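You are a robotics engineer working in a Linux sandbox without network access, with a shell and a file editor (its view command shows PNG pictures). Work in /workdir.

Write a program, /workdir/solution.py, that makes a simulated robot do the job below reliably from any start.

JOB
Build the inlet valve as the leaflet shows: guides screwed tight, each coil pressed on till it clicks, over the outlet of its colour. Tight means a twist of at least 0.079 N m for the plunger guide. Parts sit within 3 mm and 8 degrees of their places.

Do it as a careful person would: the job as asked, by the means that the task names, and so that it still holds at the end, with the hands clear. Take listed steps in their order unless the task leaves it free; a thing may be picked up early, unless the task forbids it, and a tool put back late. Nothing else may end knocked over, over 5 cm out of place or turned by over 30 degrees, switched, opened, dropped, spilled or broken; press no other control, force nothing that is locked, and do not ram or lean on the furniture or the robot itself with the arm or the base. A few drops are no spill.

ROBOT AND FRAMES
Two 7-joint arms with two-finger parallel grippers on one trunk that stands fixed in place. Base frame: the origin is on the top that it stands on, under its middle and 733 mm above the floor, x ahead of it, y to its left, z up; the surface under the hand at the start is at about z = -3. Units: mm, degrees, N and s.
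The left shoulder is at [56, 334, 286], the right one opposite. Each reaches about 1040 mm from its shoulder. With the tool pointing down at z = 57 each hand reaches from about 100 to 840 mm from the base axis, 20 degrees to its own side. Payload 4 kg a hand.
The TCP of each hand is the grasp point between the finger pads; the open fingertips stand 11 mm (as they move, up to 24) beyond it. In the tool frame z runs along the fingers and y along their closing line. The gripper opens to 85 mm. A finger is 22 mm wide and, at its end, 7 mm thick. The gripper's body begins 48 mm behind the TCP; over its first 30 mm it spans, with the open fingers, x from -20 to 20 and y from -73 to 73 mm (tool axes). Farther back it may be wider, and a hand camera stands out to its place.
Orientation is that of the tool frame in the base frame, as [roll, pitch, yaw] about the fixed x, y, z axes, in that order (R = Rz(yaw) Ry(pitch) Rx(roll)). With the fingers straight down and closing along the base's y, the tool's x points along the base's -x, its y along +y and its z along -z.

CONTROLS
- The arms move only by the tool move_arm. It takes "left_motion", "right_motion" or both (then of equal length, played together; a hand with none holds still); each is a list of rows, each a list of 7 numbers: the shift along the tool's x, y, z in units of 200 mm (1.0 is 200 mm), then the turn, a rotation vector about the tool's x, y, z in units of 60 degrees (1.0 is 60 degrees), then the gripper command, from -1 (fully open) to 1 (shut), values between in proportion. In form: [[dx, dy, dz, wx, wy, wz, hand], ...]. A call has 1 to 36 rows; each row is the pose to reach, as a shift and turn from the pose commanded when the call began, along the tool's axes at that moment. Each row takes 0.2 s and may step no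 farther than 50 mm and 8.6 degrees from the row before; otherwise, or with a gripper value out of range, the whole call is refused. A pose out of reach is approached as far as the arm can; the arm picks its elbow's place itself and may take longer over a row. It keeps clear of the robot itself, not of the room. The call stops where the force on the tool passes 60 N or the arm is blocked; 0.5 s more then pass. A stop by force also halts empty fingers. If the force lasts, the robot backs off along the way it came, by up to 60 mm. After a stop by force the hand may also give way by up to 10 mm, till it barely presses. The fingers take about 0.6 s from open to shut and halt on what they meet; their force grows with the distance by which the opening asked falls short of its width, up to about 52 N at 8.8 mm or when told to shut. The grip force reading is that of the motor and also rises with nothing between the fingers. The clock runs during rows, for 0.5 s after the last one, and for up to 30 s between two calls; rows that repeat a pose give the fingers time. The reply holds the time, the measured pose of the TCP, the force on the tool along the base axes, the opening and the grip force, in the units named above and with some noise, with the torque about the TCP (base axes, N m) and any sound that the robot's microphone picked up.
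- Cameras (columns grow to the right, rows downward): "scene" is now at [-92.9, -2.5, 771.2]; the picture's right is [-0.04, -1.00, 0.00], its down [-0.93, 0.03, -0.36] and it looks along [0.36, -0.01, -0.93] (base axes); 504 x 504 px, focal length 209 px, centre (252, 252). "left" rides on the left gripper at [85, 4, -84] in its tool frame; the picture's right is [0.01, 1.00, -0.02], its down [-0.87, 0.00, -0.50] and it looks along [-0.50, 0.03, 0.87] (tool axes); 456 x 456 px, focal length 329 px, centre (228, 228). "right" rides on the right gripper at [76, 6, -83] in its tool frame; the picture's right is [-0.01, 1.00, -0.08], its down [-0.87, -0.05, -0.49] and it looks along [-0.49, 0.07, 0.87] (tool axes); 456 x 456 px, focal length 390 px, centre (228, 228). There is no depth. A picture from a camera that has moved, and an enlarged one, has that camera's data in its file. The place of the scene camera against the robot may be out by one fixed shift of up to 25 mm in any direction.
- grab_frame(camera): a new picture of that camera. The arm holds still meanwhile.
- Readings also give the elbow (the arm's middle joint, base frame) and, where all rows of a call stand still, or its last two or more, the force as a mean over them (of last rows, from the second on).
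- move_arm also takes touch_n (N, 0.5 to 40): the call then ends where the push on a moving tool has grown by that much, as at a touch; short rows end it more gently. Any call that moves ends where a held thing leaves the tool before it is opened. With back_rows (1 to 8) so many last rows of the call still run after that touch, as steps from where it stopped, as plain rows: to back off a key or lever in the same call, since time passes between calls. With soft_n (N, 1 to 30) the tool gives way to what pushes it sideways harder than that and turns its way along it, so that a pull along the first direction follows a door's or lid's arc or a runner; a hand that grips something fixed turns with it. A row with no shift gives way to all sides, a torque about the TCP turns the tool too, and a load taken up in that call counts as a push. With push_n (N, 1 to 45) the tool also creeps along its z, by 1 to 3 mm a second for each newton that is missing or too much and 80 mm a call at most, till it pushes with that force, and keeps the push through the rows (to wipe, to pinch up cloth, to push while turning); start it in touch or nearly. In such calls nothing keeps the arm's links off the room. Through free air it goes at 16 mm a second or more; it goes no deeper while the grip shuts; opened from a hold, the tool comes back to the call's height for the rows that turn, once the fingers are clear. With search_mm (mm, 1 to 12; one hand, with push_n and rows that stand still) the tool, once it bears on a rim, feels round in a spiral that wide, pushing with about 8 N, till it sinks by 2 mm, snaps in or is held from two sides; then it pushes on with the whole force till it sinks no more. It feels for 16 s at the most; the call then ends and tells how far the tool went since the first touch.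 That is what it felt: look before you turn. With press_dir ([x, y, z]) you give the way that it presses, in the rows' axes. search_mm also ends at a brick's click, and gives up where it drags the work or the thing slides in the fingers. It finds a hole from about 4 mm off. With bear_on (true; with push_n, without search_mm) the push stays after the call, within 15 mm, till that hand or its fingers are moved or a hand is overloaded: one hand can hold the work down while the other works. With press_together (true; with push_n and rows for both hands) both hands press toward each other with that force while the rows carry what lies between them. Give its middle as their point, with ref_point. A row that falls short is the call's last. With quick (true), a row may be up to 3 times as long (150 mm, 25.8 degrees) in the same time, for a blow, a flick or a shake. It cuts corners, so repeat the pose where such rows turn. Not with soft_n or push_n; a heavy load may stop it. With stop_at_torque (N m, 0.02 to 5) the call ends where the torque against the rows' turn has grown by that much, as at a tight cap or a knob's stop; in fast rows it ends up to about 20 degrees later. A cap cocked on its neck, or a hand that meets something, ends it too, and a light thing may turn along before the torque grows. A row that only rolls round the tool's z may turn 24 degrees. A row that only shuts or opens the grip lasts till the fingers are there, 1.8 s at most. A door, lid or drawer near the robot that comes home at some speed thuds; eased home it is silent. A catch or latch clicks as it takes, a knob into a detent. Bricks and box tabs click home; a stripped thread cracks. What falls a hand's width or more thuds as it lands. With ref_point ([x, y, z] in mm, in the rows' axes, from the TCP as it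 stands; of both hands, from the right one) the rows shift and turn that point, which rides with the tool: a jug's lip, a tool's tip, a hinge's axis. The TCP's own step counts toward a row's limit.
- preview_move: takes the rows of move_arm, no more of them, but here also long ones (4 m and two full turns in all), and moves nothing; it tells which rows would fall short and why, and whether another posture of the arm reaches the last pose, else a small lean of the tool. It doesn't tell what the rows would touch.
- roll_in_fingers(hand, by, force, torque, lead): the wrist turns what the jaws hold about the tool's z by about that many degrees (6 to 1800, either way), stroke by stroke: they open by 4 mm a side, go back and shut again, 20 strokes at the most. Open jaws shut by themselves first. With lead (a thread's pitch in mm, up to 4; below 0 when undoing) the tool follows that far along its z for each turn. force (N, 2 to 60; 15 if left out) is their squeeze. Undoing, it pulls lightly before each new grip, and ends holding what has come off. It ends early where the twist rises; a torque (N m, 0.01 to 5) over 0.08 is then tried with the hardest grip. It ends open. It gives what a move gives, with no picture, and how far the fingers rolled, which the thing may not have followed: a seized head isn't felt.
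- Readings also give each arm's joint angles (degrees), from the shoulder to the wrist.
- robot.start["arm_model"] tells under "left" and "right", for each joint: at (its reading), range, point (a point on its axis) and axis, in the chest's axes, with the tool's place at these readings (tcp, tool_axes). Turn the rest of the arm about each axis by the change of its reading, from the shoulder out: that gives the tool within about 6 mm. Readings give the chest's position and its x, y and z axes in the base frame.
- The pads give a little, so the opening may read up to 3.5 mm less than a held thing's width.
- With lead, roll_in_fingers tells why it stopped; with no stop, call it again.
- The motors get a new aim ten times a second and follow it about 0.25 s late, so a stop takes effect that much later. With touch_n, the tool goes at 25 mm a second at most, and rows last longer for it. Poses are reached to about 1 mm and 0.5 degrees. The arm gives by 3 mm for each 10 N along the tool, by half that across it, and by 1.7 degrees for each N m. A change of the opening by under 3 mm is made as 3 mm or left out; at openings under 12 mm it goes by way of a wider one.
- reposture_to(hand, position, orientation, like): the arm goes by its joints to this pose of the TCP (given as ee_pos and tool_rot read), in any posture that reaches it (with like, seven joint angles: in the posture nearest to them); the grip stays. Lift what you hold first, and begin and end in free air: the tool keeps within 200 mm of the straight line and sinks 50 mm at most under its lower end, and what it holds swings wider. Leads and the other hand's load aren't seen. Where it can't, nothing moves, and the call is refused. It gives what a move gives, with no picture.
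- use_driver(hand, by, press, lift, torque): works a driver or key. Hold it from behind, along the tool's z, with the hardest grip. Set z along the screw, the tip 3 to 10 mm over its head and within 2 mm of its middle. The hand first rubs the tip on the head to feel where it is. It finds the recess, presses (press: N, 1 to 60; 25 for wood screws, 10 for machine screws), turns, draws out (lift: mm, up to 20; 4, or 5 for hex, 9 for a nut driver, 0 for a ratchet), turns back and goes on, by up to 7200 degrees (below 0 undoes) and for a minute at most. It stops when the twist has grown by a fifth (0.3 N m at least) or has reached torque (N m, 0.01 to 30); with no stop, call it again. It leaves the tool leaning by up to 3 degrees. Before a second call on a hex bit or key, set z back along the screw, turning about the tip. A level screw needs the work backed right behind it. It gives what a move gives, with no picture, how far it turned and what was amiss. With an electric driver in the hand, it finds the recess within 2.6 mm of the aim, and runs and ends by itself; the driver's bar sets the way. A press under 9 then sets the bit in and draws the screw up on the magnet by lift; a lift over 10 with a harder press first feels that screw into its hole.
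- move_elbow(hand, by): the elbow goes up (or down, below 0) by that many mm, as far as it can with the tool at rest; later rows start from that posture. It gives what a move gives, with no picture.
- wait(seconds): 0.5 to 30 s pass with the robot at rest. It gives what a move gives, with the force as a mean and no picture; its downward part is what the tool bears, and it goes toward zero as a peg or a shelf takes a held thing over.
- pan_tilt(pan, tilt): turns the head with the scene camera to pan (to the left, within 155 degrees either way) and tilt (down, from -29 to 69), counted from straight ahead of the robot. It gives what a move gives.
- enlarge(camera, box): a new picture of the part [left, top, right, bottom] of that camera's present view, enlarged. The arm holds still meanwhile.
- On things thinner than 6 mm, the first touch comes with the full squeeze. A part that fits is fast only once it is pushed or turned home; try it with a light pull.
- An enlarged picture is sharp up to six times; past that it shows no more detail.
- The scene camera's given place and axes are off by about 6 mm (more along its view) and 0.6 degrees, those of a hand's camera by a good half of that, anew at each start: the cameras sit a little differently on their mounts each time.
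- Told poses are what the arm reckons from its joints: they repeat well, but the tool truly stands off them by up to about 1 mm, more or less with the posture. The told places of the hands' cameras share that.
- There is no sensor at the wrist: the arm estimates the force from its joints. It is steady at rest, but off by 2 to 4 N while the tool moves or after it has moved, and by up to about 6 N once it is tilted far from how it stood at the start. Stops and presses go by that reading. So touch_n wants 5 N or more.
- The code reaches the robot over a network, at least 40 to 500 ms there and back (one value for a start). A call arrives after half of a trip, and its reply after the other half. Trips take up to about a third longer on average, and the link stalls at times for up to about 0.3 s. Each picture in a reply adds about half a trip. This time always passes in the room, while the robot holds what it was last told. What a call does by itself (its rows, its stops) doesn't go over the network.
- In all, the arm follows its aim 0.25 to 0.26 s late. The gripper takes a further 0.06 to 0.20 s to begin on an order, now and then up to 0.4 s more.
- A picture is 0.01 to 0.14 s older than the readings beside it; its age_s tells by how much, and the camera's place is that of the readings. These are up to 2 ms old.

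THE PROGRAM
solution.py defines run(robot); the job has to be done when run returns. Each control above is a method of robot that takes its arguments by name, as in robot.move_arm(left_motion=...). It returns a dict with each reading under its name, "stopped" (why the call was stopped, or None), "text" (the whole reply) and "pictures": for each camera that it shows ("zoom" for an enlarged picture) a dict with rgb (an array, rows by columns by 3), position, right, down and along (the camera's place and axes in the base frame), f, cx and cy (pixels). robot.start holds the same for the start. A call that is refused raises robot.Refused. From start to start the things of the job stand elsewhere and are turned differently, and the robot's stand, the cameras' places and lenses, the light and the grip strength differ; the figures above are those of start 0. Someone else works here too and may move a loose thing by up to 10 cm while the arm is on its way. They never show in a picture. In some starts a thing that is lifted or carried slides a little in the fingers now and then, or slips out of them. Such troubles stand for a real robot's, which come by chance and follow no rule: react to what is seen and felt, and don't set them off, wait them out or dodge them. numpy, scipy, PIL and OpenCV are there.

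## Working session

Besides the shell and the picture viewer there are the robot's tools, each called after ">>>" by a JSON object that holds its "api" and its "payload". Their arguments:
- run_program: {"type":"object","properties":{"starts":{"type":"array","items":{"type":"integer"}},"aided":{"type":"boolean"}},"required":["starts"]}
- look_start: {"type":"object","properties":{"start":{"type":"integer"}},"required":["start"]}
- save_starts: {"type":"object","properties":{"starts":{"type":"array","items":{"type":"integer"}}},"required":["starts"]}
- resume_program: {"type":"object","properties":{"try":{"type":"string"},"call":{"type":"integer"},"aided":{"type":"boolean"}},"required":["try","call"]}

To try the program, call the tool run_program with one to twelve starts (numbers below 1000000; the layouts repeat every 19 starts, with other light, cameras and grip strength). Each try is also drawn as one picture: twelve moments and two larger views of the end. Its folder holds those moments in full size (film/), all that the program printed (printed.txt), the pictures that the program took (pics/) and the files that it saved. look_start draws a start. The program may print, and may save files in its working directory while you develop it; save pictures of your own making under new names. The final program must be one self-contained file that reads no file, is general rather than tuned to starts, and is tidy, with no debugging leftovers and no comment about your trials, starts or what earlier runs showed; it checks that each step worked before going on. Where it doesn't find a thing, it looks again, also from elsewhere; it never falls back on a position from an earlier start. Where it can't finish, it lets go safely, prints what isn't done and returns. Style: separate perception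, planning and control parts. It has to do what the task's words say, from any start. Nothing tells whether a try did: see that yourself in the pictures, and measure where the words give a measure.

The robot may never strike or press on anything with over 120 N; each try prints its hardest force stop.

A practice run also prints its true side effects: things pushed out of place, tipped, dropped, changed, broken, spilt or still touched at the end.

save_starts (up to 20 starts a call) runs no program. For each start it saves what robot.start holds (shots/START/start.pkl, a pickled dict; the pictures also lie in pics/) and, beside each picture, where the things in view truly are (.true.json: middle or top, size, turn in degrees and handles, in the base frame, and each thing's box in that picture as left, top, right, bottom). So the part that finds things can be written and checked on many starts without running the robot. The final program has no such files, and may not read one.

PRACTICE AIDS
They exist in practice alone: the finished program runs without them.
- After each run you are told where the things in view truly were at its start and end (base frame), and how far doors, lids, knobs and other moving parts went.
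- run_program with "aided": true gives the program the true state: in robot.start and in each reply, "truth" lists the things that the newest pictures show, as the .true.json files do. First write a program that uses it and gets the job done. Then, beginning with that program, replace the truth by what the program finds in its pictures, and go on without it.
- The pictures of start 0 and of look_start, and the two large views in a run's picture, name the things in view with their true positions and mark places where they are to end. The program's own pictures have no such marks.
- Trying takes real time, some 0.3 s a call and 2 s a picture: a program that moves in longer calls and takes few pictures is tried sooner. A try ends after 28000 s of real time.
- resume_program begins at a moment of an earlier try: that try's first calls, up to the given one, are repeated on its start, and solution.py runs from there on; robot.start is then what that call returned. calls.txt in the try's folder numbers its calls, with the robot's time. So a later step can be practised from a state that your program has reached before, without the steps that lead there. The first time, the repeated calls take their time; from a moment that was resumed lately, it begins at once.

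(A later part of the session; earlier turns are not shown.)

```bash
cd /workdir; cat src/b2_kit.py src/d2_plan.py
```

```text
# ======================================================================== the kit and the robot's bulk

# The valve's frame lies on the table under the middle seat, with x toward the inlet.
SEATS = [np.array([0.0, y, 0.0]) for y in (52.0, 0.0, -52.0)]
SEAT_RIM = 50.8
INLET = np.array([56.0, 0.0, 0.0])
COLLAR = np.array([-22.5, 0.0, 35.0])
BOARD_TOP = 14.2
BOARD = Model(Box((-60, -105, 0), (80, 105, BOARD_TOP)))
MANIFOLD = Model(
    *[Lathe([(0, 38), (14.1, 38), (14.1, 40.1), (11.2, 42.5), (11.1, 50.6), (9.6, SEAT_RIM), (8.7, 49.2), (8.6, 45.8),
             (1.4, 45.8), (0, 45.8)], seat[:2], rims=(2, 4, 6, 8)) for seat in SEATS],
    Lathe([(0, 17), (13.2, 17), (13.2, 57.6), (11.15, 58), (9.9, 56.8), (9.9, 44), (0, 44)], INLET[:2], (2, 3, 4)),
    Box((-16.6, -71.4, 16.8), (16.4, 71.4, 38.3)), Box((15, -12.8, 16.8), (50, 12.8, 34.2)),
    Box((-9, -90, 17.6), (9, 90, 18.6)),
    *[Box(seat + (-46, -7.8, 19), seat + (-17, 7.8, 35.5), plain=True) for seat in SEATS],
    *[Lathe([(0, 14), (3.25, 14), (3.25, 15.3), (0, 15.3)], (x, y), rims=(2,)) for x in (-50, 70) for y in (-95, 95)])
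VALVE = Model(*BOARD.shapes, *MANIFOLD.shapes)

RACK_FLOOR, RACK_TOP = 4.0, 11.3
RACK = Model(Box((-13.1, -58, 0), (13.1, 58, RACK_TOP)), Box((-13.1, 57.5, 0), (13.1, 70, 3.6)),
             Box((-13.1, -57.5, 0), (13.1, -70, 3.6)))
RACK_FACE = Model(Box((-13.1, -58, RACK_TOP), (13.1, 58, RACK_TOP)))

# The leaflet's frame lies in the middle of its lower edge, with z up the sheet.
LEAFLET_LEAN = Pose(np.zeros(3), turn(Y, 28.0))
LEAFLET = Model(Box((0, -210, 0), (1, 210, 299)),
                *[Rod((0, y, 7), (0, y, 270)) for y in (-201, -100.5, 0, 100.5, 201)],
                *[Rod((0, -201, z), (0, 201, z)) for z in (7, 139, 270)])
LEAFLET_BULK = Model(Box((-2, -216, -2), (25, 216, 305)), Box((0, -216, -2), (100, 216, 200)))
WALL = Model(Box((215, -1500, 0), (400, 1500, 1500)))


@dataclass(eq=False)
class Kind:
    """A kind of part. Heights count from its foot, as it stands the right way up."""
    name: str
    body: Lathe
    colours: tuple
    rests: tuple        # the (tilt, spin) in which it can rest on a table
    hold: float         # height of the fingertips when it is gripped by its top
    waist: float        # and how high the fingers reach when it is gripped by its foot
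    squeeze: float      # by how much the opening asked falls short of its width
    entry: float        # its foot's height over the table where it first meets the valve
    stop: float         # where a light push ends
    home: float         # and where it finally sits
    terminals: tuple = ()   # a coil's plug block and its thin tabs

    def __post_init__(self):
        self.model = Model(self.body, *self.terminals)
        self.corners = Model(self.body, *self.terminals[:1]).corners    # those that it can rest on
        self.length = self.body.top
        self.width = self.width_between(self.hold, self.length)

    def width_between(self, low, high):
        return 2.0 * max(r for r, bottom, top in self.body.drums if bottom < high and top > low)

    def middle(self, pose):
        return pose.advanced(self.length / 2).p

    def lowest(self, pose):
        return pose.to_world(self.corners)[:, 2].min()

    def resting(self, x, y, level, yaw, tilt=0.0, spin=0.0):
        """Its pose when it rests on a level with its middle over (x, y)."""
        R = turn(Y, tilt) @ turn(Z, spin)
        low = (self.corners @ R[2]).min() + 0.04 * self.body.radius * abs(R[0, 2])
        return Pose.flat(x, y, level, yaw) @ Pose(np.array([-R[0, 2] * self.length / 2, 0.0, -low]), R)


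DIAPHRAGM = Kind(
    "diaphragm",
    Lathe([(0, 0), (7.2, 0), (8.07, 1.1), (8.07, 3.4), (5.8, 4.2), (5.8, 13.75), (5.4, 14), (4.3, 14), (3.35, 13.2),
           (3.35, 6), (0, 6)], rims=(2, 3, 4, 5, 7, 8)),
    colours=("plain",), rests=((0, 0), (103, 0), (180, 0)),
    hold=7.5, waist=5.0, squeeze=8.0, entry=SEAT_RIM, stop=46.0, home=46.0)
PLUNGER = Kind(
    "plunger",
    Lathe([(0, 0), (2.3, 0), (3.1, 1.2), (3.1, 24.8), (2.3, 26), (0, 26)]),
    colours=("plain",), rests=((0, 0), (90, 0)),
    hold=15.0, waist=12.0, squeeze=6.2, entry=60.0, stop=52.0, home=52.0)
GUIDE = Kind(
    "guide",
    Lathe([(11.45, 1), (12.6, 0), (14.05, 0.45), (14.3, 1.5), (14.3, 17.3), (13.5, 18.1), (7.25, 18.1), (7.25, 44.5),
           (5.6, 46.1), (0, 46.1), (0, 43), (4, 43), (4, 18), (6.5, 12), (11.4, 12)], rims=(0, 2, 4, 6, 7, 8)),
    colours=("plain",), rests=((0, 0), (103, 0), (90, 0)),
    hold=26.0, waist=18.0, squeeze=10.0, entry=72.0, stop=46.0, home=43.0)
COIL = Kind(
    "coil",
    Lathe([(7.55, 2), (9.55, 0), (14.4, 0), (15.4, 1), (15.4, 24.9), (14.35, 26), (7.9, 26), (7.55, 25.6)],
          rims=(0, 1, 3, 4, 5, 7)),
    colours=("red", "green", "blue"), rests=((0, 0), (90, 68), (90, -68), (90, 180), (180, 0)),
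    hold=10.0, waist=7.5, squeeze=10.5, entry=89.1, stop=62.0, home=61.0,
    terminals=(Box((14.5, -8, 9), (20.9, 8, 22)), Box((14.3, 4.1, 22), (20.7, 4.9, 30.3)),
               Box((14.3, -4.1, 22), (20.7, -4.9, 30.3))))
SIEVE = Kind(
    "sieve",
    Lathe([(0, 0), (9.5, 0), (9.5, 11), (12.45, 11), (12.45, 20), (8.35, 20), (8.35, 11), (0, 11)], rims=(1, 3, 4, 5)),
    colours=("orange",), rests=((0, 0), (90, 0), (75, 0), (180, 0)),
    hold=13.0, waist=9.0, squeeze=6.0, entry=58.0, stop=47.0, home=47.0)
KINDS = (DIAPHRAGM, PLUNGER, GUIDE, COIL, SIEVE)
SHADED_PLUNGER = replace(PLUNGER, body=Lathe(PLUNGER.body.outline, rims=(1, 2, 4)))     # as it shows between fingers
THREAD_LEAD = 1.5
TIGHT = 0.079       # N m

MAST = Model(Lathe([(0, -10), (54, -10), (54, 55), (40, 70), (36, 90), (0, 90)]), Box((-95, -29, 86), (72, 29, 106)),
             Lathe([(0, 86), (34, 86), (34, 114), (0, 114)], (-85, 0)), Rod((-2, 0, 110), (-150, 0, 760), 20.0))


def fingertip(opening):
    """How far the fingertips stand beyond the TCP."""
    return np.sqrt(57.5 ** 2 - (opening / 2 - 5.5) ** 2) - 33.0


@lru_cache
def hand_model(opening, whole=True):
    """The gripper in the tool frame, fingertips first: all of it, or only what its own camera can see."""
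    y, z = opening / 2, fingertip(opening)
    finger = [((-11, y, z - 38), (11, y + 7, z)), ((-7, y + 7, z - 42), (7, y + 14, z - 8)),
              ((-13, y, z - 56), (13, y + 35, z - 40)), ((-10, 30, -97), (10, 76, z - 56))]
    boxes = [Box(np.multiply(low, (1, s, 1)), np.multiply(high, (1, s, 1))) for low, high in finger for s in (1, -1)]
    behind = [Box((-56, -15, -126), (-30, 15, -86)), Box((-38, -38, -175), (38, 38, -100)),
              Box((66, -17, -137), (100, 17, -86)), Box((0, -48, -175), (80, 48, -137))]
    return Model(*boxes, Box((-20, -42, -100), (20, 42, -48)), *(behind if whole else ()))


WIDE_OPEN = 85.0
STAND_OFF = 110.0


@dataclass(eq=False)
class Option:
    """A pose for the tool, reached in a straight line from a waiting pose `back` from it."""
    tool: Pose
    cost: float = 0.0
    back: np.ndarray = field(default_factory=lambda: np.zeros(3))
    closed: float = WIDE_OPEN
    opening: float = WIDE_OPEN

    @property
    def waiting(self):
        return self.tool.shifted(self.back)


@dataclass(eq=False)
class Plan:
    """An option with the arm that takes it and that arm's posture at the waiting pose."""
    arm: object
    option: Option
    joints: np.ndarray
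    cost: float


def pinches(tips, R, width, cost):
    """Options that bring the fingertips to a point, with more or less room beside the part."""
    tool = Pose(tips, R).advanced(-fingertip(width))
    for spare, dearer in ((14.0, 0.0), (6.0, 0.7)):
        yield Option(tool, cost + dearer, -STAND_OFF * tool.axis, width, width + spare)


def end_grasps(kind, pose, by_foot=False, leans=(0, 15, -15, 30, -30, 45, -45)):
    """Grasps along a part's axis: over its top, or over its foot."""
    spins = [side + off for side in (0, 180) for off in (0, 15, -15, 30, -30)] if kind.terminals else range(0, 360, 15)
    width, height = (kind.width_between(0, kind.waist), kind.waist - 4) if by_foot else (kind.width, kind.hold + 4)
    shallower = -kind.waist / 3 if by_foot else (kind.length - kind.hold) / 3
    for spin, lean, shallow, aside in product(spins, leans, (0, 1), (0.0, 3.5, -3.5, 6.5, -6.5)):
        R = turn(Z, spin) @ turn(Y, lean) @ (np.eye(3) if by_foot else DOWN)
        cost = (abs(lean) + 30 * (abs(lean) > 15)) / 7.0 + 1.5 * shallow + (aside / 4.0) ** 2
        cost += abs(wrap(2.0 * spin)) / 40.0 * bool(kind.terminals)
        tips = (height + shallow * shallower) * Z + R @ (aside, 0.0, 4.0)
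        yield from pinches(pose.to_world(tips), pose.R @ R, width, cost)


def side_grasps(kind, pose):
    """Grasps across a lying part. Those near its foot leave its top free for the other hand."""
    across = unit(np.cross(pose.axis, Z))
    frame = np.column_stack([pose.axis, across, np.cross(pose.axis, across)])
    for (higher, dearer), roll, pitch, half_turn, depth in product(
            ((0.0, 0.0), (0.2, 2.0), (0.5, 8.0), (1.0, 9.0)), (0, 10, -10, 20, -20, 32, -32),
            (0, 13, -13, 26, -26, 40, -40), (0, 180), (0.65, 0.45, 0.3)):
        height = kind.waist - 11.0 + higher * (kind.length - kind.waist)
        width = kind.width_between(height - 11.0, height + 11.0)
        R = frame @ turn(X, roll) @ turn(Y, pitch) @ turn(Z, half_turn)
        cost = dearer + angle_between(R[:, 2], -Z) / 20.0 + abs(pitch) / 15.0 + 5.0 * (0.65 - depth)
        yield from pinches(pose.advanced(height).p + (depth * width / 2 + 0.4) * R[:, 2], R, width, cost)


def lengthwise_grasps(kind, pose):
    """Grasps by the two ends of a lying part, which serve only to move it to an easier place."""
    along = unit(pose.axis * (1, 1, 0))
    middle = kind.middle(pose) * (1, 1, 0) + kind.lowest(pose) * Z
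    for lean, y in product((0, 15, -15, 30, -30, 42, -42), (along, -along)):
        R = np.column_stack([np.cross(y, -Z), y, -Z]) @ turn(Y, lean)
        tips = middle + (2.5 + 11.0 * abs(R[2, 0])) * Z + 3.0 * R[:, 2] * (1, 1, 0)
        yield from pinches(tips, R, kind.length + 1.0, 9.0 + abs(lean) / 10.0)


def grasps(part):
    kind, pose, tilt = part.kind, part.pose, part.tilt
    if tilt < 65.0 or tilt > 125.0:
        yield from end_grasps(kind, pose, by_foot=tilt > 90.0)
    if 30.0 < tilt < 150.0:
        yield from side_grasps(kind, pose)
    if 70.0 < tilt < 110.0:
        yield from lengthwise_grasps(kind, pose)


def placings(held, targets, rise):
    """Options that lower a held part onto each of the poses `targets`."""
    return [Option(target @ held.grip.inverse(), 0.0, rise * Z, held.width, held.width + 8.0) for target in targets]


def set_downs(held, spots):
    """Options that set a held part on one of some spots: upright or as it lay, or else just as it hangs."""
    part, hand = held.part, hand_model(round(held.width)).corners
    rests = (ORIGIN.R if angle_between(held.grip.axis, -Z) < 50.0 else part.pose.R, 0.0), (DOWN @ held.grip.R, 10.0)
    for (R, cost), spot, yaw in product(rests, spots, range(0, 360, 30)):
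        tool = Pose.flat(*spot, yaw) @ Pose(-(part.kind.corners @ R[2]).min() * Z, R) @ held.grip.inverse()
        fall = max(0.0, spot[2] + 1.0 - tool.to_world(hand)[:, 2].min())
        if fall < 12.0:
            yield Option(tool.shifted(fall * Z), cost + fall, STAND_OFF * Z, held.width, held.width + 8.0)


def presentations(held, side):
    """Options that hold a part out in free air with its top toward the other hand, on the `side` (sign of y)."""
    for x, y, heading, rise in product((260, 330, 400, 470), (-90, 0, 90), (0, 30, -30, 60, -60), (0, 20, 40, 60)):
        axis = turn(Z, 90.0 * side + heading) @ turn(Y, -rise) @ X
        R = swing(held.grip.axis, axis)
        aside = [v - axis * (v @ axis) for v in (R[:, 2], -Z)]
        if norm(aside[0]) > 0.2:
            R = turn(axis, np.degrees(np.arctan2(np.cross(*aside) @ axis, np.dot(*aside)))) @ R
        tool = Pose(np.array([x, y, 170.0]) - R @ held.grip.p, R)
        cost = (angle_between(tool.axis, -Z) ** 2 + (90.0 - rise) ** 2 + heading ** 2) / 1000.0
        yield Option(tool, cost + np.hypot(x - 380, y) / 100.0, -70.0 * tool.axis, held.width, held.width + 8.0)


def line_of_sight(R):
    """The direction in which a hand's camera sees best, for a tool turned so."""
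    return R @ turn(Y, -22.0) @ Z


def looks_down(tool):
    return angle_between(line_of_sight(tool.R), -Z) < 50.0


def viewpoints(point, distance, things, unlike=()):
    """Options from which a hand's camera has a clear sight of a point, best from the side of some earlier views."""
    for yaw, lean, farther in product(range(0, 360, 20), (0, 15, -15, -30, -45, -60), (1.0, 1.35)):
        R = turn(Z, yaw) @ turn(Y, lean) @ DOWN
        eye = point - farther * distance * line_of_sight(R)
        if all(angle_between(eye - point, view.camera.p - point) > 30.0 for view in unlike) and not any(
                model.hides(at.to_local([point + 8.0 * Z]), at.to_local(eye))[0] for model, at in things):
            in_line = sum(max(0.6 - abs(line_of_sight(R) @ view.camera.R[:, 0]), 0.0) for view in unlike)
            cost = abs(lean) / 25.0 + 10.0 * (farther - 1.0 + in_line)
            yield Option(Pose(eye - R @ (80.0, 5.0, -84.0), R), cost)


@lru_cache
def hand_points(closed, opening):
    """Points all over the hand for a range of openings, and the room that each needs around it."""
    boxes = list(enumerate(hand_model(opening).shapes)) + list(enumerate(hand_model(closed).shapes))[:2]
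    grain = [(4.5, 0.0)] * 2 + [(7.0, 0.0)] * 2 + [(13.0, 3.0)] * 2 + [(17.0, 7.0)] * 7
    points = [box.surface(grain[i][0]) for i, box in boxes]
    return np.vstack(points), np.concatenate([np.full(len(p), grain[i][1]) for p, (i, _) in zip(points, boxes)])


class Planner:
    """Chooses among options and finds ways between postures that keep clear of everything."""
    SWIVELS = np.array([0.0, 25.0, -25.0, 50.0, -50.0, 80.0, -80.0])
    TRAVEL_HEIGHT, FAR = 230.0, 40.0

    def __init__(self, scene, arms):
        self.scene, self.arms = scene, arms
        self.failed = []

    def other(self, arm):
        return self.arms[arm is self.arms[0]]

    def gaps(self, points, room, things):
        """The least gap between each set of points and the things, after the room that the points need."""
        room = np.broadcast_to(room, points.shape[:-1])
        gaps = np.where(points[..., 2] - room > self.scene.table + 0.5, self.FAR, 0.0)
        extent = Box(points.reshape(-1, 3).min(axis=0), points.reshape(-1, 3).max(axis=0))
        for model, pose in things:
            if extent.distance(pose.to_world(model.middle)) < model.radius + room.max() + self.FAR:
                local = pose.to_local(points)
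                near = model.bounds.distance(local) - room < self.FAR
                if near.any():
                    gaps[near] = np.minimum(gaps[near], model.distance(local[near]) - room[near])
        return gaps.min(axis=-1)

    def link_gaps(self, arm, q, things):
        points, _, tcp, tool = arm.chain.forward(q)
        ends = (arm.chain.shoulder + points[:, 3]) / 2, points[:, 3], points[:, 5], tcp - 175.0 * tool[..., 2]
        line = np.concatenate([np.linspace(a, b, 7, axis=1) for a, b in zip(ends, ends[1:])], axis=1)
        return self.gaps(line, np.repeat(arm.chain.RADII, 7), things)

    def clearance(self, arm, q):
        """The gap that the whole arm, with what it holds, keeps in each of these postures."""
        things = self.scene.things() + self.other(arm).bulk() + [(arm.chain.pedestal, ORIGIN)]
        points, room = hand_points(*[round(arm.opening)] * 2)
        points, room = points[::3], room[::3]
        if arm.held:
            load = arm.held.grip.to_world(arm.held.part.kind.model.bounds.corners)
            points, room = np.vstack([points, load]), np.append(room, np.zeros(len(load)))
        _, _, tcp, tool = arm.chain.forward(q)
        hand = tcp[:, None] + points @ tool.transpose(0, 2, 1)
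        over_table = hand[..., 2].min(axis=1) - self.scene.table - 30.0
        return np.min([self.gaps(hand, room, things), self.link_gaps(arm, q, things), over_table], axis=0)

    def is_clear(self, arm, q, least):
        return self.clearance(arm, q).min() >= least

    def plans(self, options, arms, but=None, beside=None, least=1.0):
        """Yields workable plans, the better ones first and those that may brush a loose part last.

        `but` is the part to be gripped, and `beside` the other arm's bulk where that arm is not parked.
        """
        options, ready = sorted(options, key=lambda option: option.cost), []
        things = self.scene.fixtures() + (beside or []) + [(arm.chain.pedestal, ORIGIN) for arm in self.arms]
        if but and but.kind.terminals:
            things.append((Model(*but.kind.terminals), but.pose))
        for first in range(0, len(options), 48):
            batch = options[first:first + 48]
            free = [(option, min(gap, self._hand_gap(option, self.scene.parts(but))))
                    for option in batch if (gap := self._hand_gap(option, things)) >= least]
            for arm in arms:
                parked = [] if beside else self.other(arm).bulk(self.other(arm).parking)
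                usable = [(option, gap) for option, gap in free if self._hand_gap(option, parked) >= 5.0]
                ready += self._postures(arm, *zip(*usable), things + parked) if usable else []
            ready.sort(key=lambda plan: plan.cost)
            while ready and (first + 48 >= len(options) or ready[0].cost < batch[-1].cost + 2.5):
                yield ready.pop(0)

    def best(self, options, arms, **details):
        return next(self.plans(options, arms, **details), None)

    def in_the_way(self, plan, part):
        """The other loose parts that the hand may brush as it grips a part."""
        return [other for other in self.scene.loose
                if other is not part and self._hand_gap(plan.option, [(other.kind.model, other.pose)]) < 1.0]

    def _hand_gap(self, option, things):
        points, room = hand_points(round(option.closed), round(option.opening))
        shares = np.array([0.0, 0.15, 0.5, 1.0][:4 if option.back.any() else 1])
        swept = option.tool.to_world(points) + shares[:, None, None] * option.back
        return self.gaps(swept, room, things).min()

    def _postures(self, arm, options, gaps, things):
        """For each option that the arm can take, the plan with its best posture."""
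        index, swivel = (a.ravel() for a in np.meshgrid(range(len(options)), self.SWIVELS))
        p, R, back = (np.array(a)[index] for a in zip(*((o.tool.p, o.tool.R, o.back) for o in options)))
        q, works = arm.chain.solve(p, R, swivel)
        margin, room = np.inf, np.inf
        for share in (0.0, 0.5, 1.0):
            q, reached = arm.chain.follow(q, p + share * back, R)
            works, margin = works & reached, np.minimum(margin, arm.chain.margin(q))
            room = np.minimum(room, self.link_gaps(arm, q, things))
        cost = np.array([option.cost + self._failures(arm, option) + 0.6 * max(6.0 - gap, 0.0) + 15.0 * (gap < 1.0)
                         for option, gap in zip(options, gaps)])
        cost = (cost[index] + (swivel / 40.0) ** 2 + np.maximum(20.0 - margin, 0.0) / 8.0 + (self.FAR - room) / 15.0
                + np.abs(q - arm.joints).max(axis=1) / 150.0)
        best = {index[i]: i for i in np.argsort(-cost) if works[i] and margin[i] > 4.0 and room[i] > 8.0}
        return [Plan(arm, options[k], q[i], cost[i]) for k, i in best.items()]

    def _failures(self, arm, option):
        return sum(4.0 for plan in self.failed if plan.arm is arm
                   and norm(plan.option.tool.p - option.tool.p) < 15.0 and plan.option.tool.turn_to(option.tool) < 20.0)

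    def trace(self, arm, q, start, goal):
        """The postures on a straight line of the tool, for as long as the arm can follow it."""
        postures = [q]
        for share in np.linspace(0, 1, 2 + int(max(norm(goal.p - start.p) / 25.0, start.turn_to(goal) / 8.0)))[1:]:
            pose = start.toward(goal, share)
            q, reached = arm.chain.follow(postures[-1][None], pose.p, pose.R, 3)
            if not reached[0] or arm.chain.margin(q)[0] < 3.0:
                break
            postures.append(q[0])
        return np.array(postures)

    def arrival(self, plan):
        return self.trace(plan.arm, plan.joints, plan.option.waiting, plan.option.tool)[-1]

    def can_go_straight(self, plan):
        arm, goal = plan.arm, plan.option.waiting
        postures = self.trace(arm, arm.joints, arm.tool, goal)
        end = arm.chain.tool(postures[-1])
        return (norm(end.p - goal.p) < 2.0 and end.turn_to(goal) < 1.0
                and np.abs(postures[-1] - plan.joints).max() < 45.0 and self.is_clear(arm, postures[1:], 5.0))

    def low_route(self, plan):
        """Postures by which the arm can swing right to a plan's waiting pose with room to spare, or none."""
        ends = plan.arm, plan.arm.joints, plan.joints
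        return [] if self._tightness(*ends) else self._legs(*ends)

    def raised(self, arm, q):
        """The posture after lifting the tool as far toward the travelling height as it will go."""
        tool, ends = arm.chain.tool(q), [q]
        rise = self.TRAVEL_HEIGHT - tool.p[2]
        for aside in [ORIGIN.p, *(0.7 * circle(8))] if rise > 5.0 else []:
            postures = self.trace(arm, q, tool, tool.shifted(rise * (Z + aside)))
            if len(postures) > 1 and self.is_clear(arm, postures[1:], 3.0):
                ends.append(postures[-1])
                is_high = arm.chain.tool(ends[-1]).p[2] > self.TRAVEL_HEIGHT - 30.0
                if is_high and self.is_clear(arm, postures[-1:], 15.0):
                    return ends[-1]
        return max(ends, key=lambda end: arm.chain.tool(end).p[2])

    def route(self, arm, goal):
        """Postures through which the arm can go by its joints to the goal, or None."""
        nodes = np.array([arm.joints, goal, *arm.trail, *self._hubs(arm, goal)])
        cost, checked = np.abs(nodes[:, None] - nodes).max(axis=2) + 15.0, set()
        while True:
            _, before = dijkstra(cost, indices=0, return_predecessors=True)
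            if before[1] < 0:
                return None
            path = [1]
            while path[0]:
                path.insert(0, before[path[0]])
            swings = list(zip(path, path[1:]))
            if checked.issuperset(swings):
                return [q for a, b in swings for q in self._legs(arm, nodes[a], nodes[b])]
            a, b = next(ends for ends in reversed(swings) if ends not in checked)
            cost[a, b] = cost[b, a] = cost[a, b] + self._tightness(arm, nodes[a], nodes[b])
            checked |= {(a, b), (b, a)}

    def _hubs(self, arm, goal):
        """High postures around the arm's base, with the hand rolled as it is at either end of the way."""
        for heading, (radius, height) in product(range(-150, 151, 30), ((210, 400), (400, 380))):
            q = arm.chain.hanging(heading, radius, height)
            for roll in {arm.joints[6], goal[6]}:
                if self.is_clear(arm, np.append(q[:6], roll)[None], 20.0):
                    yield np.append(q[:6], roll)

    def _tightness(self, arm, a, b):
        """What a swing costs for passing close to things: nothing, much, or infinitely much."""
        gaps = self.clearance(arm, np.linspace(a, b, 3 + int(np.abs(b - a).max() / 4.0)))
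        edge = 1 + len(gaps) // 6
        if gaps.min() >= 3.0 and gaps[edge:-edge].min() >= 12.0:
            return 0.0
        return 1000.0 if gaps.min() >= min(5.0, gaps[0] - 1.0, gaps[-1] - 1.0) else np.inf

    def _legs(self, arm, a, b):
        """A swing cut into legs on which the tool stays near the straight line."""
        tcp = arm.chain.forward(np.linspace(a, b, 9))[2]
        if Rod(tcp[0], tcp[-1] + 0.1).distance(tcp).max() < 120.0 and tcp[:, 2].min() > tcp[::8, 2].min() - 30.0:
            return [b]
        return self._legs(arm, a, (a + b) / 2) + self._legs(arm, (a + b) / 2, b)
```

```bash
cd /workdir; cat src/c2_find.py
```

```text
WORK_LOW, WORK_HIGH = np.array([-260.0, -640.0]), np.array([800.0, 640.0])
HUES = {"red": (-40, 14), "orange": (14, 45), "green": (85, 180), "blue": (180, 265)}
COARSE = dict(reaches=(6.0, 3.0, 1.5, 1.0, 0.7), spacing=2.0)
FINE = dict(reaches=(1.0, 0.7, 0.5, 0.4), spacing=0.5)
CLOSE_UP = 5.0                              # pixels a mm at which edges are fitted
CLEAR, LIKELY, FAINT = 0.58, 0.42, 0.33     # shares of a part's edges that show where it is


@dataclass(eq=False)
class Part:
    """A loose part as it was last seen, with a score near 1 where that was sure."""
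    kind: Kind
    colour: str
    pose: Pose
    score: float

    @property
    def tilt(self):
        return angle_between(self.pose.axis, Z)

    @property
    def middle(self):
        return self.kind.middle(self.pose)

    def covers(self, other):
        return self.kind.model.distance(self.pose.to_local((*other.middle[:2], self.middle[2]))) < 2.5


def best_of(scored, count=1):
    """The pairs (thing, score) with the highest scores."""
    return sorted(scored, key=lambda item: -item[1])[:count]


def find_fixture(view, model, around, reach, yaws, lean=ORIGIN):
    """Searches the table around a pose for a large thing: by its low edges first, then by all of them."""
    table = around.p[2]
    coarse, fine = (view.levelled(table, scale, WORK_LOW, WORK_HIGH) for scale in (0.3, 0.6))
    for other, at in view.cover:
        coarse.edge_field[coarse.silhouette(other, at, 4)] = 0.0
    guesses = []
    for yaw in yaws:
        pose = around.nudged((0, 0, 0), yaw * Z) @ lean
        template = coarse.edge_template(model, pose, 3.0, below=table + 60.0)
        guesses += [(pose.shifted(shift), score)
                    for shift, score in coarse.matches(coarse.edge_field, template, pose.p, reach, 4)]
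    guesses = [(pose.shifted(shift), score) for pose, _ in best_of(guesses, 60)
               for shift, score in fine.matches(fine.edge_field, fine.edge_template(model, pose, 3.0), pose.p, 20.0)]
    fits = [(*fit_pose(view, model, pose, (20, 20, 0), (0, 0, 10), **COARSE), score)
            for pose, score in best_of(guesses, 5)]
    return best_of((pose, (share + score) / 2) for pose, share, score in fits)[0]


def find_near(view, model, pose, reach):
    """The pose in which a fixture appears to a camera whose place is only roughly known."""
    flat = view.levelled(pose.p[2], 0.6, pose.p[:2] - 220.0, pose.p[:2] + 220.0)
    flat.edge_field[~flat.shown] = 0.0
    guesses = [(at.shifted(shift), score) for at in (pose.shifted(rise * Z) for rise in (-12.0, 0.0, 12.0))
               for shift, score in flat.matches(flat.edge_field, flat.edge_template(model, at, 2.0), at.p, reach)]
    fits = [fit_pose(view, model, at, (10, 10, 10), (0.5, 0.5, 3), reaches=(4, 2.5, 1.5, 1, 0.6, 0.4), spacing=1.5)
            for at, _ in guesses]
    return best_of(fits + [(pose, 0.0)])[0]


def hand_eye(sightings, valve, level):
    """The error of a hand camera's told place and the valve's true pose, from views of it in several postures.

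    Each sighting is a view and the valve's pose as it appears there; `level` is the table's height.
    """
    spots = [view.outline(VALVE, seen, 10.0)[0] for view, seen in sightings]

    def misses(x):
        error, pose = ORIGIN.nudged(x[:3], x[3:6]), valve.nudged(x[6:9], x[9] * Z)
        out = [x[:6] / (3.0, 3.0, 5.0, 0.3, 0.3, 0.3), [20.0 * (pose.p[2] - level)]]
        for (view, seen), points in zip(sightings, spots):
            measured = view.camera.to_local(seen.to_world(points))
            expected = (view.told @ error).to_local(pose.to_world(points))
            out.append((expected[:, :2] * measured[:, 2:] / expected[:, 2:] - measured[:, :2]).ravel())
        return np.concatenate(out)

    x = least_squares(misses, np.zeros(10)).x
    return ORIGIN.nudged(x[:3], x[3:6]), valve.nudged(x[6:9], x[9] * Z)


def hues_of(pixels):
    hue, saturation, _ = cv2.cvtColor(np.float32(pixels)[None], cv2.COLOR_RGB2HSV)[0].T
    return (hue + 60.0) % 360.0 - 60.0, saturation


def colour_of(pixels):
    """The name of the colour that most of these RGB pixels have."""
    hue, saturation = hues_of(pixels)
    strong = saturation > np.where((hue > 85) & (hue < 265), 0.35, 0.55)
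    shares = {name: np.mean(strong & (hue > low) & (hue <= high)) for name, (low, high) in HUES.items()}
    name = max(shares, key=shares.get)
    return name if shares[name] > 0.3 else "plain"


def outlet_colours(views, valve):
    """The colour of each seat's outlet collar."""
    patch = Box(COLLAR - (2.0, 3.0, 0.1), COLLAR + (2.0, 3.0, 0.1)).surface(1.0)
    seen = []
    for seat in SEATS:
        points = valve.to_world(seat + patch)
        rgb = np.vstack([view.rgb[tuple(np.int32(view.project(points[view.clear(points)])).T[::-1])]
                         for view in views]).mean(axis=0)
        seen.append(dict(zip(("red", "green", "blue"), rgb / rgb.sum())))
    return max(permutations(COIL.colours), key=lambda order: sum(s[colour] for s, colour in zip(seen, order)))


def standing_out(flat, ground, scale):
    """Which pixels of a level surface differ clearly from the surface's own colour around them."""
    light = np.log(cv2.GaussianBlur(flat.rgb, (0, 0), 0.7 * scale) + 4.0)
    tones = np.dstack([light.mean(axis=2), -np.diff(light, axis=2)])
    off_centre = norm(np.argwhere(ground) - flat.size[::-1] / 2)
    tones -= np.median(tones[ground][off_centre <= np.percentile(off_centre, 30)], axis=0)
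    deviation = 3.0 * norm(tones / (0.6, 0.15, 0.15))
    for _ in range(2):
        plain = ground & (deviation < 3.0)
        if plain.sum() < 50:
            break
        weighted = cv2.resize(np.dstack([tones, np.ones_like(tones[..., 0])]) * plain[..., None], None,
                              fx=0.125, fy=0.125, interpolation=cv2.INTER_AREA)
        around = cv2.resize(cv2.GaussianBlur(weighted, (0, 0), 2.5 * scale), flat.size)
        excess = tones - around[..., :3] / (around[..., 3:] + 1e-4)
        scatter = np.cov(excess[plain][::5].T) + np.diag([0.12, 0.012, 0.015]) ** 2
        deviation = norm(excess @ np.linalg.cholesky(np.linalg.inv(scatter)))
    return ground & (deviation > 6.0)


class PartFinder:
    """Finds the loose parts that a view shows within a rectangle of the table."""
    PATCH, LARGEST = 60.0, 140.0

    def __init__(self, view, scene, low, high, scale):
        self.view, self.scene, self.scale = view, scene, scale
        self.flat = flat = view.levelled(scene.table, scale, low, high)
        self.free = flat.shown.copy()
        for model, pose in view.cover:
            self.free &= ~flat.silhouette(model, pose, 2.0 * scale)
        self.raised = {BOARD_TOP: flat.silhouette(BOARD, scene.valve), RACK_TOP: flat.silhouette(RACK_FACE, scene.rack)}
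        self.odd, self.known = np.zeros_like(self.free), np.zeros_like(self.free)
        for ground in (*self.raised.values(), ~self.raised[BOARD_TOP] & ~flat.silhouette(RACK, scene.rack)):
            inner = self.free & (cv2.erode(np.uint8(ground), disc(1.5 * scale)) > 0)
            if inner.sum() > 600 * scale ** 2:
                self.odd |= standing_out(flat, inner, scale)
                self.known |= inner
        _, labels, stats, _ = self._blobs(self.odd)
        vast = (stats[:, 2:4].max(axis=1) > self.LARGEST * scale)[labels] & (labels > 0)
        self.known &= cv2.dilate(np.uint8(vast), disc(2 * scale)) == 0
        self.odd &= self.known

    def _blobs(self, mask):
        cleaned = cv2.morphologyEx(np.uint8(mask), cv2.MORPH_OPEN, disc(1.2 * self.scale))
        return cv2.connectedComponentsWithStats(cleaned)

    def shows(self, points, room, bare=False):
        """Which points are in plain sight, or even on bare ground, with so many mm around them."""
        pixels = self.flat.project(points)
        inside = self.flat.holds(pixels)
        cols, rows = np.int32(pixels[inside]).T
        ground = self.known & ~self.odd if bare else self.free
        depth = cv2.distanceTransform(np.pad(np.uint8(ground), 1), cv2.DIST_L2, 3)
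        inside[inside] = depth[rows + 1, cols + 1] > room * self.scale
        return inside

    def parts(self):
        """All that may be a part, each with a score near 1 where it is sure."""
        found, left = self._racked_plungers(), self.odd.copy()
        for part in found:
            left &= ~self.flat.silhouette(part.kind.model, part.pose, 3.0 * self.scale)
        for _ in range(30):
            count, labels, stats, _ = self._blobs(left)
            areas = stats[1:, cv2.CC_STAT_AREA] / self.scale ** 2
            if count < 2 or areas.max() < 20.0:
                break
            taken = blob = labels == areas.argmax() + 1
            for part, score in best_of(self._guesses(blob, left)):
                covered = self.flat.silhouette(part.kind.model, part.pose, 3.0 * self.scale)
                if score > 0.35 and (covered & blob).any():
                    found.append(part)
                    taken = covered
            left &= ~taken
        return found

    def _guesses(self, blob, left):
        """Resting parts that may account for a blob, or for a piece of it."""
        depth = cv2.distanceTransform(np.uint8(blob), cv2.DIST_L2, 3)
        core = np.argwhere(depth >= 0.6 * depth.max())
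        seed = core[norm(core - core.mean(axis=0)).argmin()][::-1]
        half = int(self.PATCH * self.scale)
        patch = self.flat.cropped(seed - half, 2 * half)
        evidence = np.float32(left) - np.float32(self.known & ~self.odd)
        image = np.dstack([patch.edge_field, cv2.getRectSubPix(evidence, patch.size, tuple(seed - 0.5))])
        around = cv2.circle(np.zeros(blob.shape, np.uint8), seed, half // 4, 1, -1) > 0
        colour, area = colour_of(self.flat.rgb[blob & around]), blob.sum() / self.scale ** 2
        for kind, rise in product(KINDS, [0.0, *(rise for rise, ground in self.raised.items() if ground[blob].any())]):
            if colour not in kind.colours or area < 0.2 * kind.body.radius * kind.length:
                continue
            level = self.scene.table + rise
            aim = self.flat.on_plane(seed, level + min(kind.length / 2, kind.body.radius))
            for tilt, spin in kind.rests:
                for yaw in range(0, 360, 15) if tilt % 180 or kind.terminals else (0,):
                    pose = kind.resting(*aim[:2], level, yaw, tilt, spin)
                    for shift, score in patch.matches(image, self._template(patch, kind.model, pose), aim, 18.0):
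                        score -= 0.05 * (tilt > 135)
                        if self.scene.rise_at(aim + shift) == rise:
                            yield Part(kind, colour, pose.shifted(shift), score), score

    def _template(self, patch, model, pose):
        inside = patch.silhouette(model, pose)
        grown = [cv2.dilate(np.uint8(inside), disc(mm * self.scale)) > 0 for mm in (1.5, 4.5)]
        rim = grown[1] & ~grown[0]
        region = inside / max(inside.sum(), 1) * 0.4 - rim / max(rim.sum(), 1) * 0.3
        return np.dstack([0.5 * patch.edge_template(model, pose, 1.5), np.float32(region)])

    def _racked_plungers(self):
        """Plungers that stand in the rack or on it, found by their edges alone."""
        rack, view = self.scene.rack, View(self.view.rgb, self.view.camera, self.view.f, self.view.centre)
        view.cover = self.view.cover + [(RACK, rack)]
        guesses = []
        for y in range(-64, 65, 16):
            pose = Pose(rack.to_world((0.0, y, RACK_FLOOR)))
            if view.clear(pose.to_world([(0, 0, 10), (0, 0, 26)])).all():
                template = view.edge_template(PLUNGER.model, pose, 0.8)
                guesses += [(pose.shifted(shift), score)
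                            for shift, score in view.matches(view.edge_field, template, pose.p, 10.0)]
        found = []
        for pose, _ in best_of(guesses, 6):
            pose, share = fit_pose(view, PLUNGER.model, pose, (2, 2, 0.3), (1, 1, 0))
            if share > 0.25 and all(norm(pose.p - part.pose.p) > 10.0 for part in found):
                found.append(Part(PLUNGER, "plain", pose, 0.4 + share))
        left = len(SEATS) - sum(step.kind is PLUNGER for step in self.scene.fitted)
        return sorted(found, key=lambda part: -part.score)[:2 * left]


def slid(view, model, guesses, reach, up, count):
    """The best of some guesses at a model's pose, each slid across `up` to where it matches a view."""
    scored = []
    for pose in guesses:
        middle = pose.to_world(model.middle)
        template = view.edge_template(model, pose, 2.5 / view.pixels_per_mm(middle))
        matches = view.matches(view.edge_field, template, middle, reach, 2, up)
        scored += [(pose.shifted(by), score) for by, score in matches]
    return [pose for pose, _ in best_of(scored, count)]


def best_fit(view, kind, guesses, reach, shift, rotation, frame, up=Z):
    """Slides guesses at a part's pose to where they match a view, and fits the best of them."""
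    fits = [fit_pose(view, kind.model, pose, shift, rotation, frame, **FINE)
            for pose in slid(view, kind.model, guesses, reach, up, 12)]
    return best_of(fits + [(guesses[0], 0.0)])[0]


def tipped(kind, pose, frame, turns):
    """A part's pose after each of some turns about its middle, given along the frame's axes."""
    pivot = Pose(kind.middle(pose), frame)
    return [pivot.nudged(ORIGIN.p, rotvec) @ pivot.inverse() @ pose for rotvec in turns]


def triangulate(views, points):
    """The point nearest to the views' lines of sight through these points."""
    rays = [unit(point - view.camera.p) for view, point in zip(views, points)]
    across = [np.eye(3) - np.outer(ray, ray) for ray in rays]
    return np.linalg.solve(sum(across), sum(matrix @ point for matrix, point in zip(across, points)))


def refine_by_two(first, second, kind, pose):
    """A part's pose in the first view, with its distance and its lean toward that camera taken from the second."""
    sight, up = (unit(view.camera.p - kind.middle(pose)) for view in (first, second))
    guesses = [turned.shifted(mm * sight) for mm in range(-14, 15, 2)
               for turned in tipped(kind, pose, first.camera.R, np.outer((0, 8, -8, 16, -16), X))]
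    other, share = best_fit(second, kind, guesses, 1.5, (2.0, 2.0, 0.0), (3.0, 3.0, 3.0), swing(Z, up), up)
    foot, top = (triangulate((first, second), [fit.advanced(height).p for fit in (pose, other)])
                 for height in (0.0, kind.length))
    mean = pose.toward(other, 0.5)
    return Pose((foot + top) / 2, swing(mean.axis, top - foot) @ mean.R).advanced(-kind.length / 2), share


def oriented(views, kind, pose):
    """A part's pose, spun about its axis or turned over so that its terminals and its bore show best."""
    def support(view, pose):
        points, pixels, normals = view.outline(kind.model, pose, 0.7)
        telling = (kind.body.distance(points) > 0.3) | (norm(points[:, :2]) < 0.7 * kind.body.radius)
        reach = 0.5 * view.pixels_per_mm(pose.p)
        return np.sum(view.nearest_edges(pixels[telling], normals[telling], reach)[1] - 0.4) if telling.any() else 0.0

    if not kind.terminals:
        return pose
    poses = [way @ Pose(ORIGIN.p, turn(Z, spin))
             for way in tipped(kind, pose, pose.R, (ORIGIN.p, 180.0 * X)) for spin in range(0, 360, 3)]
    scores = [sum(support(view, pose) for view in views) for pose in poses]
    return poses[np.argmax(scores)] if max(scores) > scores[0] + 8.0 else pose


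def refine_resting(view, kind, pose, reach):
    """The exact pose of a part that rests on a known level, and the share of its edges that show there."""
    frame, rotation = pose.R, (0.5, 0.5, 10.0 * bool(kind.terminals))
    if abs(pose.axis[2]) < 0.95:
        frame, rotation = turn(Z, Pose(ORIGIN.p, frame[:, ::-1]).yaw), (0.0, 0.3, 10.0)
    yaws = np.outer(np.unique(rotation[2] * np.linspace(-1.2, 1.2, 9)), Z)
    pose, share = best_fit(view, kind, tipped(kind, pose, frame, yaws), reach, (2.0, 2.0, 0.0), rotation, frame)
    if (spun := oriented([view], kind, pose)) is not pose:
        return fit_pose(view, kind.model, spun, (2.0, 2.0, 0.0), rotation, frame, **FINE)
    return pose, share


def refine_freely(first, second, kind, pose):
    """The same from two views, for a part that may be turned any way and lie higher than expected."""
    def doubt(fit):
        return 0.04 + 0.1 * min(angle_between(fit.axis, pose.axis) / 45.0, 1.0)

    plain, up = replace(kind, terminals=()), unit(first.camera.p - kind.middle(pose))
    guesses = tipped(kind, pose, ORIGIN.R, [to_rotvec(swing(pose.axis, axis)) for axis in sphere(400)])
    fits = [fit_pose(first, plain.model, guess, (3, 3, 6), (8, 8, 8), swing(Z, up), (2.0, 1.2, 0.7, 0.5, 0.4), 0.5)
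            for guess in slid(first.shrunk(first.size[0] // 3), plain.model, guesses, 12.0, up, 30)]
    unlike = [fit_pose(first, plain.model, pose, (2, 2, 0), (3, 3, 3), **FINE)]
    for fit in best_of(fits, len(fits)):
        if all(angle_between(fit[0].axis, other.axis) > 10.0 for other, _ in unlike[1:]):
            unlike.append(fit)
    both = [(*refine_by_two(first, second, plain, fit), share) for fit, share in unlike[:4]]
    best, share = best_of((fit, min(shares) - doubt(fit)) for fit, *shares in both)[0]
    if kind is PLUNGER and best.axis[2] < 0.0:
        best, = tipped(kind, best, best.R, [180.0 * X])
    return oriented((first, second), kind, best), share


def refine_held(view, kind, pose, tool, squash):
    """The exact pose of a part between the fingers, and the share of its edges that show there.

    A soft part has lost the share `squash` of its width. One view cannot tell how far away the part is,
    so that is left as it was.
    """
    kind, spin = SHADED_PLUNGER if kind is PLUNGER else kind, 1.0 + 3.0 * bool(kind.terminals)
    pose = Pose(pose.p, pose.R - squash * np.outer(tool.R[:, 1], tool.R[:, 1] @ pose.R))
    fit = best_fit(view, kind, [pose], 1.5, (0.6, 0.4, 0.0), (0.2, 0.7, spin), tool.R, -tool.axis)
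    if fit[1] < CLEAR and (spun := oriented([view], kind, fit[0])) is not fit[0]:
        spun = fit_pose(view, kind.model, spun, (0.6, 0.4, 0.0), (0.2, 0.7, spin), tool.R, **FINE)
        fit = spun if spun[1] > LIKELY else fit
    if fit[1] < CLEAR:
        frame = swing(tool.axis, kind.middle(pose) - view.camera.p) @ tool.R
        guesses = [turned.shifted(mm * frame[:, 0]) for mm in range(-10, 11, 2)
                   for turned in tipped(kind, pose, frame, np.outer(range(-30, 31, 5), Y))]
        moved = best_fit(view, kind, guesses, 1.0, (1.0, 0.4, 0.0), (0.2, 3.0, spin), frame, -frame[:, 2])
        fit = moved if moved[1] > fit[1] + 0.12 else fit
    left, _, right = np.linalg.svd(fit[0].R)
    return Pose(fit[0].p, left @ right), fit[1]


class Scene:
    """What is known of the table and of the things on it."""
    SURE = 0.62

    def __init__(self, valve, leaflet):
        self.valve, self.leaflet, self.rack = valve, leaflet, None
        self.fitted, self.loose, self.doubtful, self.mistaken = {}, [], [], []
        self.last_fall = valve.p
        self.bare, self.unseen = np.empty((0, 3)), np.empty((0, 3))
        self.manifold, self.assembly = MANIFOLD, VALVE

    @property
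    def table(self):
        return self.valve.p[2]

    def rise_at(self, point):
        """How far the ground under a point lies above the table."""
        for rise, model, at in ((BOARD_TOP, BOARD, self.valve), (RACK_TOP, RACK, self.rack)):
            if model.distance(at.to_local(point) * (1, 1, 0) + 6.0 * Z) < 0.0:
                return rise
        return 0.0

    def note_fitted(self, step, height):
        """Notes the height at which a step's part sits in the valve, or None where it does not."""
        self.fitted.pop(step, None)
        if height is not None:
            self.fitted[step] = [shape.moved(step.place + height * Z) for shape in step.kind.model.shapes]
        self.manifold = Model(*MANIFOLD.shapes, *(shape for shapes in self.fitted.values() for shape in shapes))
        self.assembly = Model(*BOARD.shapes, *self.manifold.shapes)

    def tall_things(self):
        return [(self.manifold, self.valve), (LEAFLET_BULK, self.leaflet), (MAST, ORIGIN)]

    def fixtures(self):
        wall = (WALL, self.leaflet @ LEAFLET_LEAN.inverse())
        return self.tall_things() + [(BOARD, self.valve), wall] + ([(RACK, self.rack)] if self.rack else [])

    def parts(self, but=None):
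        return [(part.kind.model, part.pose) for part in self.loose if part is not but]

    def things(self):
        return self.fixtures() + self.parts()

    def take_in(self, finder):
        """Replaces what was believed to lie in the finder's sight by what it sees there."""
        def out_of_sight(part):
            return not finder.shows(part.middle[None], part.kind.model.radius)[0]

        found = finder.parts()
        for part, other in product(found, self.mistaken):
            part.score -= 0.3 * (part.colour == other.colour and norm(part.middle - other.middle) < 10.0)
        sure = [part for part in found if part.score >= self.SURE]
        known = sure + [old for old in filter(out_of_sight, self.loose)
                        if all(norm(old.middle - new.middle) > 12.0 for new in sure if new.kind is old.kind)]
        self.loose = [part for part in known
                      if not any(other.score > part.score and other.covers(part) for other in known)]
        self.doubtful = [*filter(out_of_sight, self.doubtful),
                         *(part for part in found if 0.35 < part.score < self.SURE)]
        self.unseen = self.unseen[~finder.shows(self.unseen, 10.0)]

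    def leads(self, step):
        """Yields where a step's part may yet be, the likeliest first: a spot, and what was half seen there or None."""
        def far_fetched(part):
            return norm(part.middle - self.last_fall) - 800.0 * (part.score - 0.35) - 150.0 * (part.kind is step.kind)

        leads = [(far_fetched(part), part.middle, part) for part in self.doubtful if part.colour == step.colour]
        leads += [(norm(spot - self.last_fall) + 100.0, spot, None) for spot in self.unseen]
        for _, spot, part in sorted(leads, key=lambda lead: lead[0]):
            if part or (norm(self.unseen - spot) < 1.0).any():
                yield spot, part

    def suppose(self, like, spot):
        """The part near a spot that has the kind and colour of `like`, or None. What is only half seen will do."""
        near = [(part, part.score) for part in self.wanted(like) + self.doubtful
                if part.colour == like.colour and norm(part.middle - spot) < 25.0]
        part = best_of(near)[0][0] if near else None
        if part in self.doubtful:
            self.doubtful.remove(part)
            pose = part.pose.shifted(part.middle - like.kind.middle(part.pose))
            rise = part.kind.lowest(part.pose) - like.kind.lowest(pose)
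            self.loose.append(part := replace(part, kind=like.kind, pose=pose.shifted(rise * Z)))
        return part

    def dismiss(self, part):
        """Forgets what was taken for a part, and is wary of seeing the same again."""
        self.forget(part)
        self.mistaken.append(part)

    def forget(self, part):
        self.loose = [other for other in self.loose if other is not part]

    def wanted(self, like):
        return [part for part in self.loose if part.kind is like.kind and part.colour == like.colour]
```

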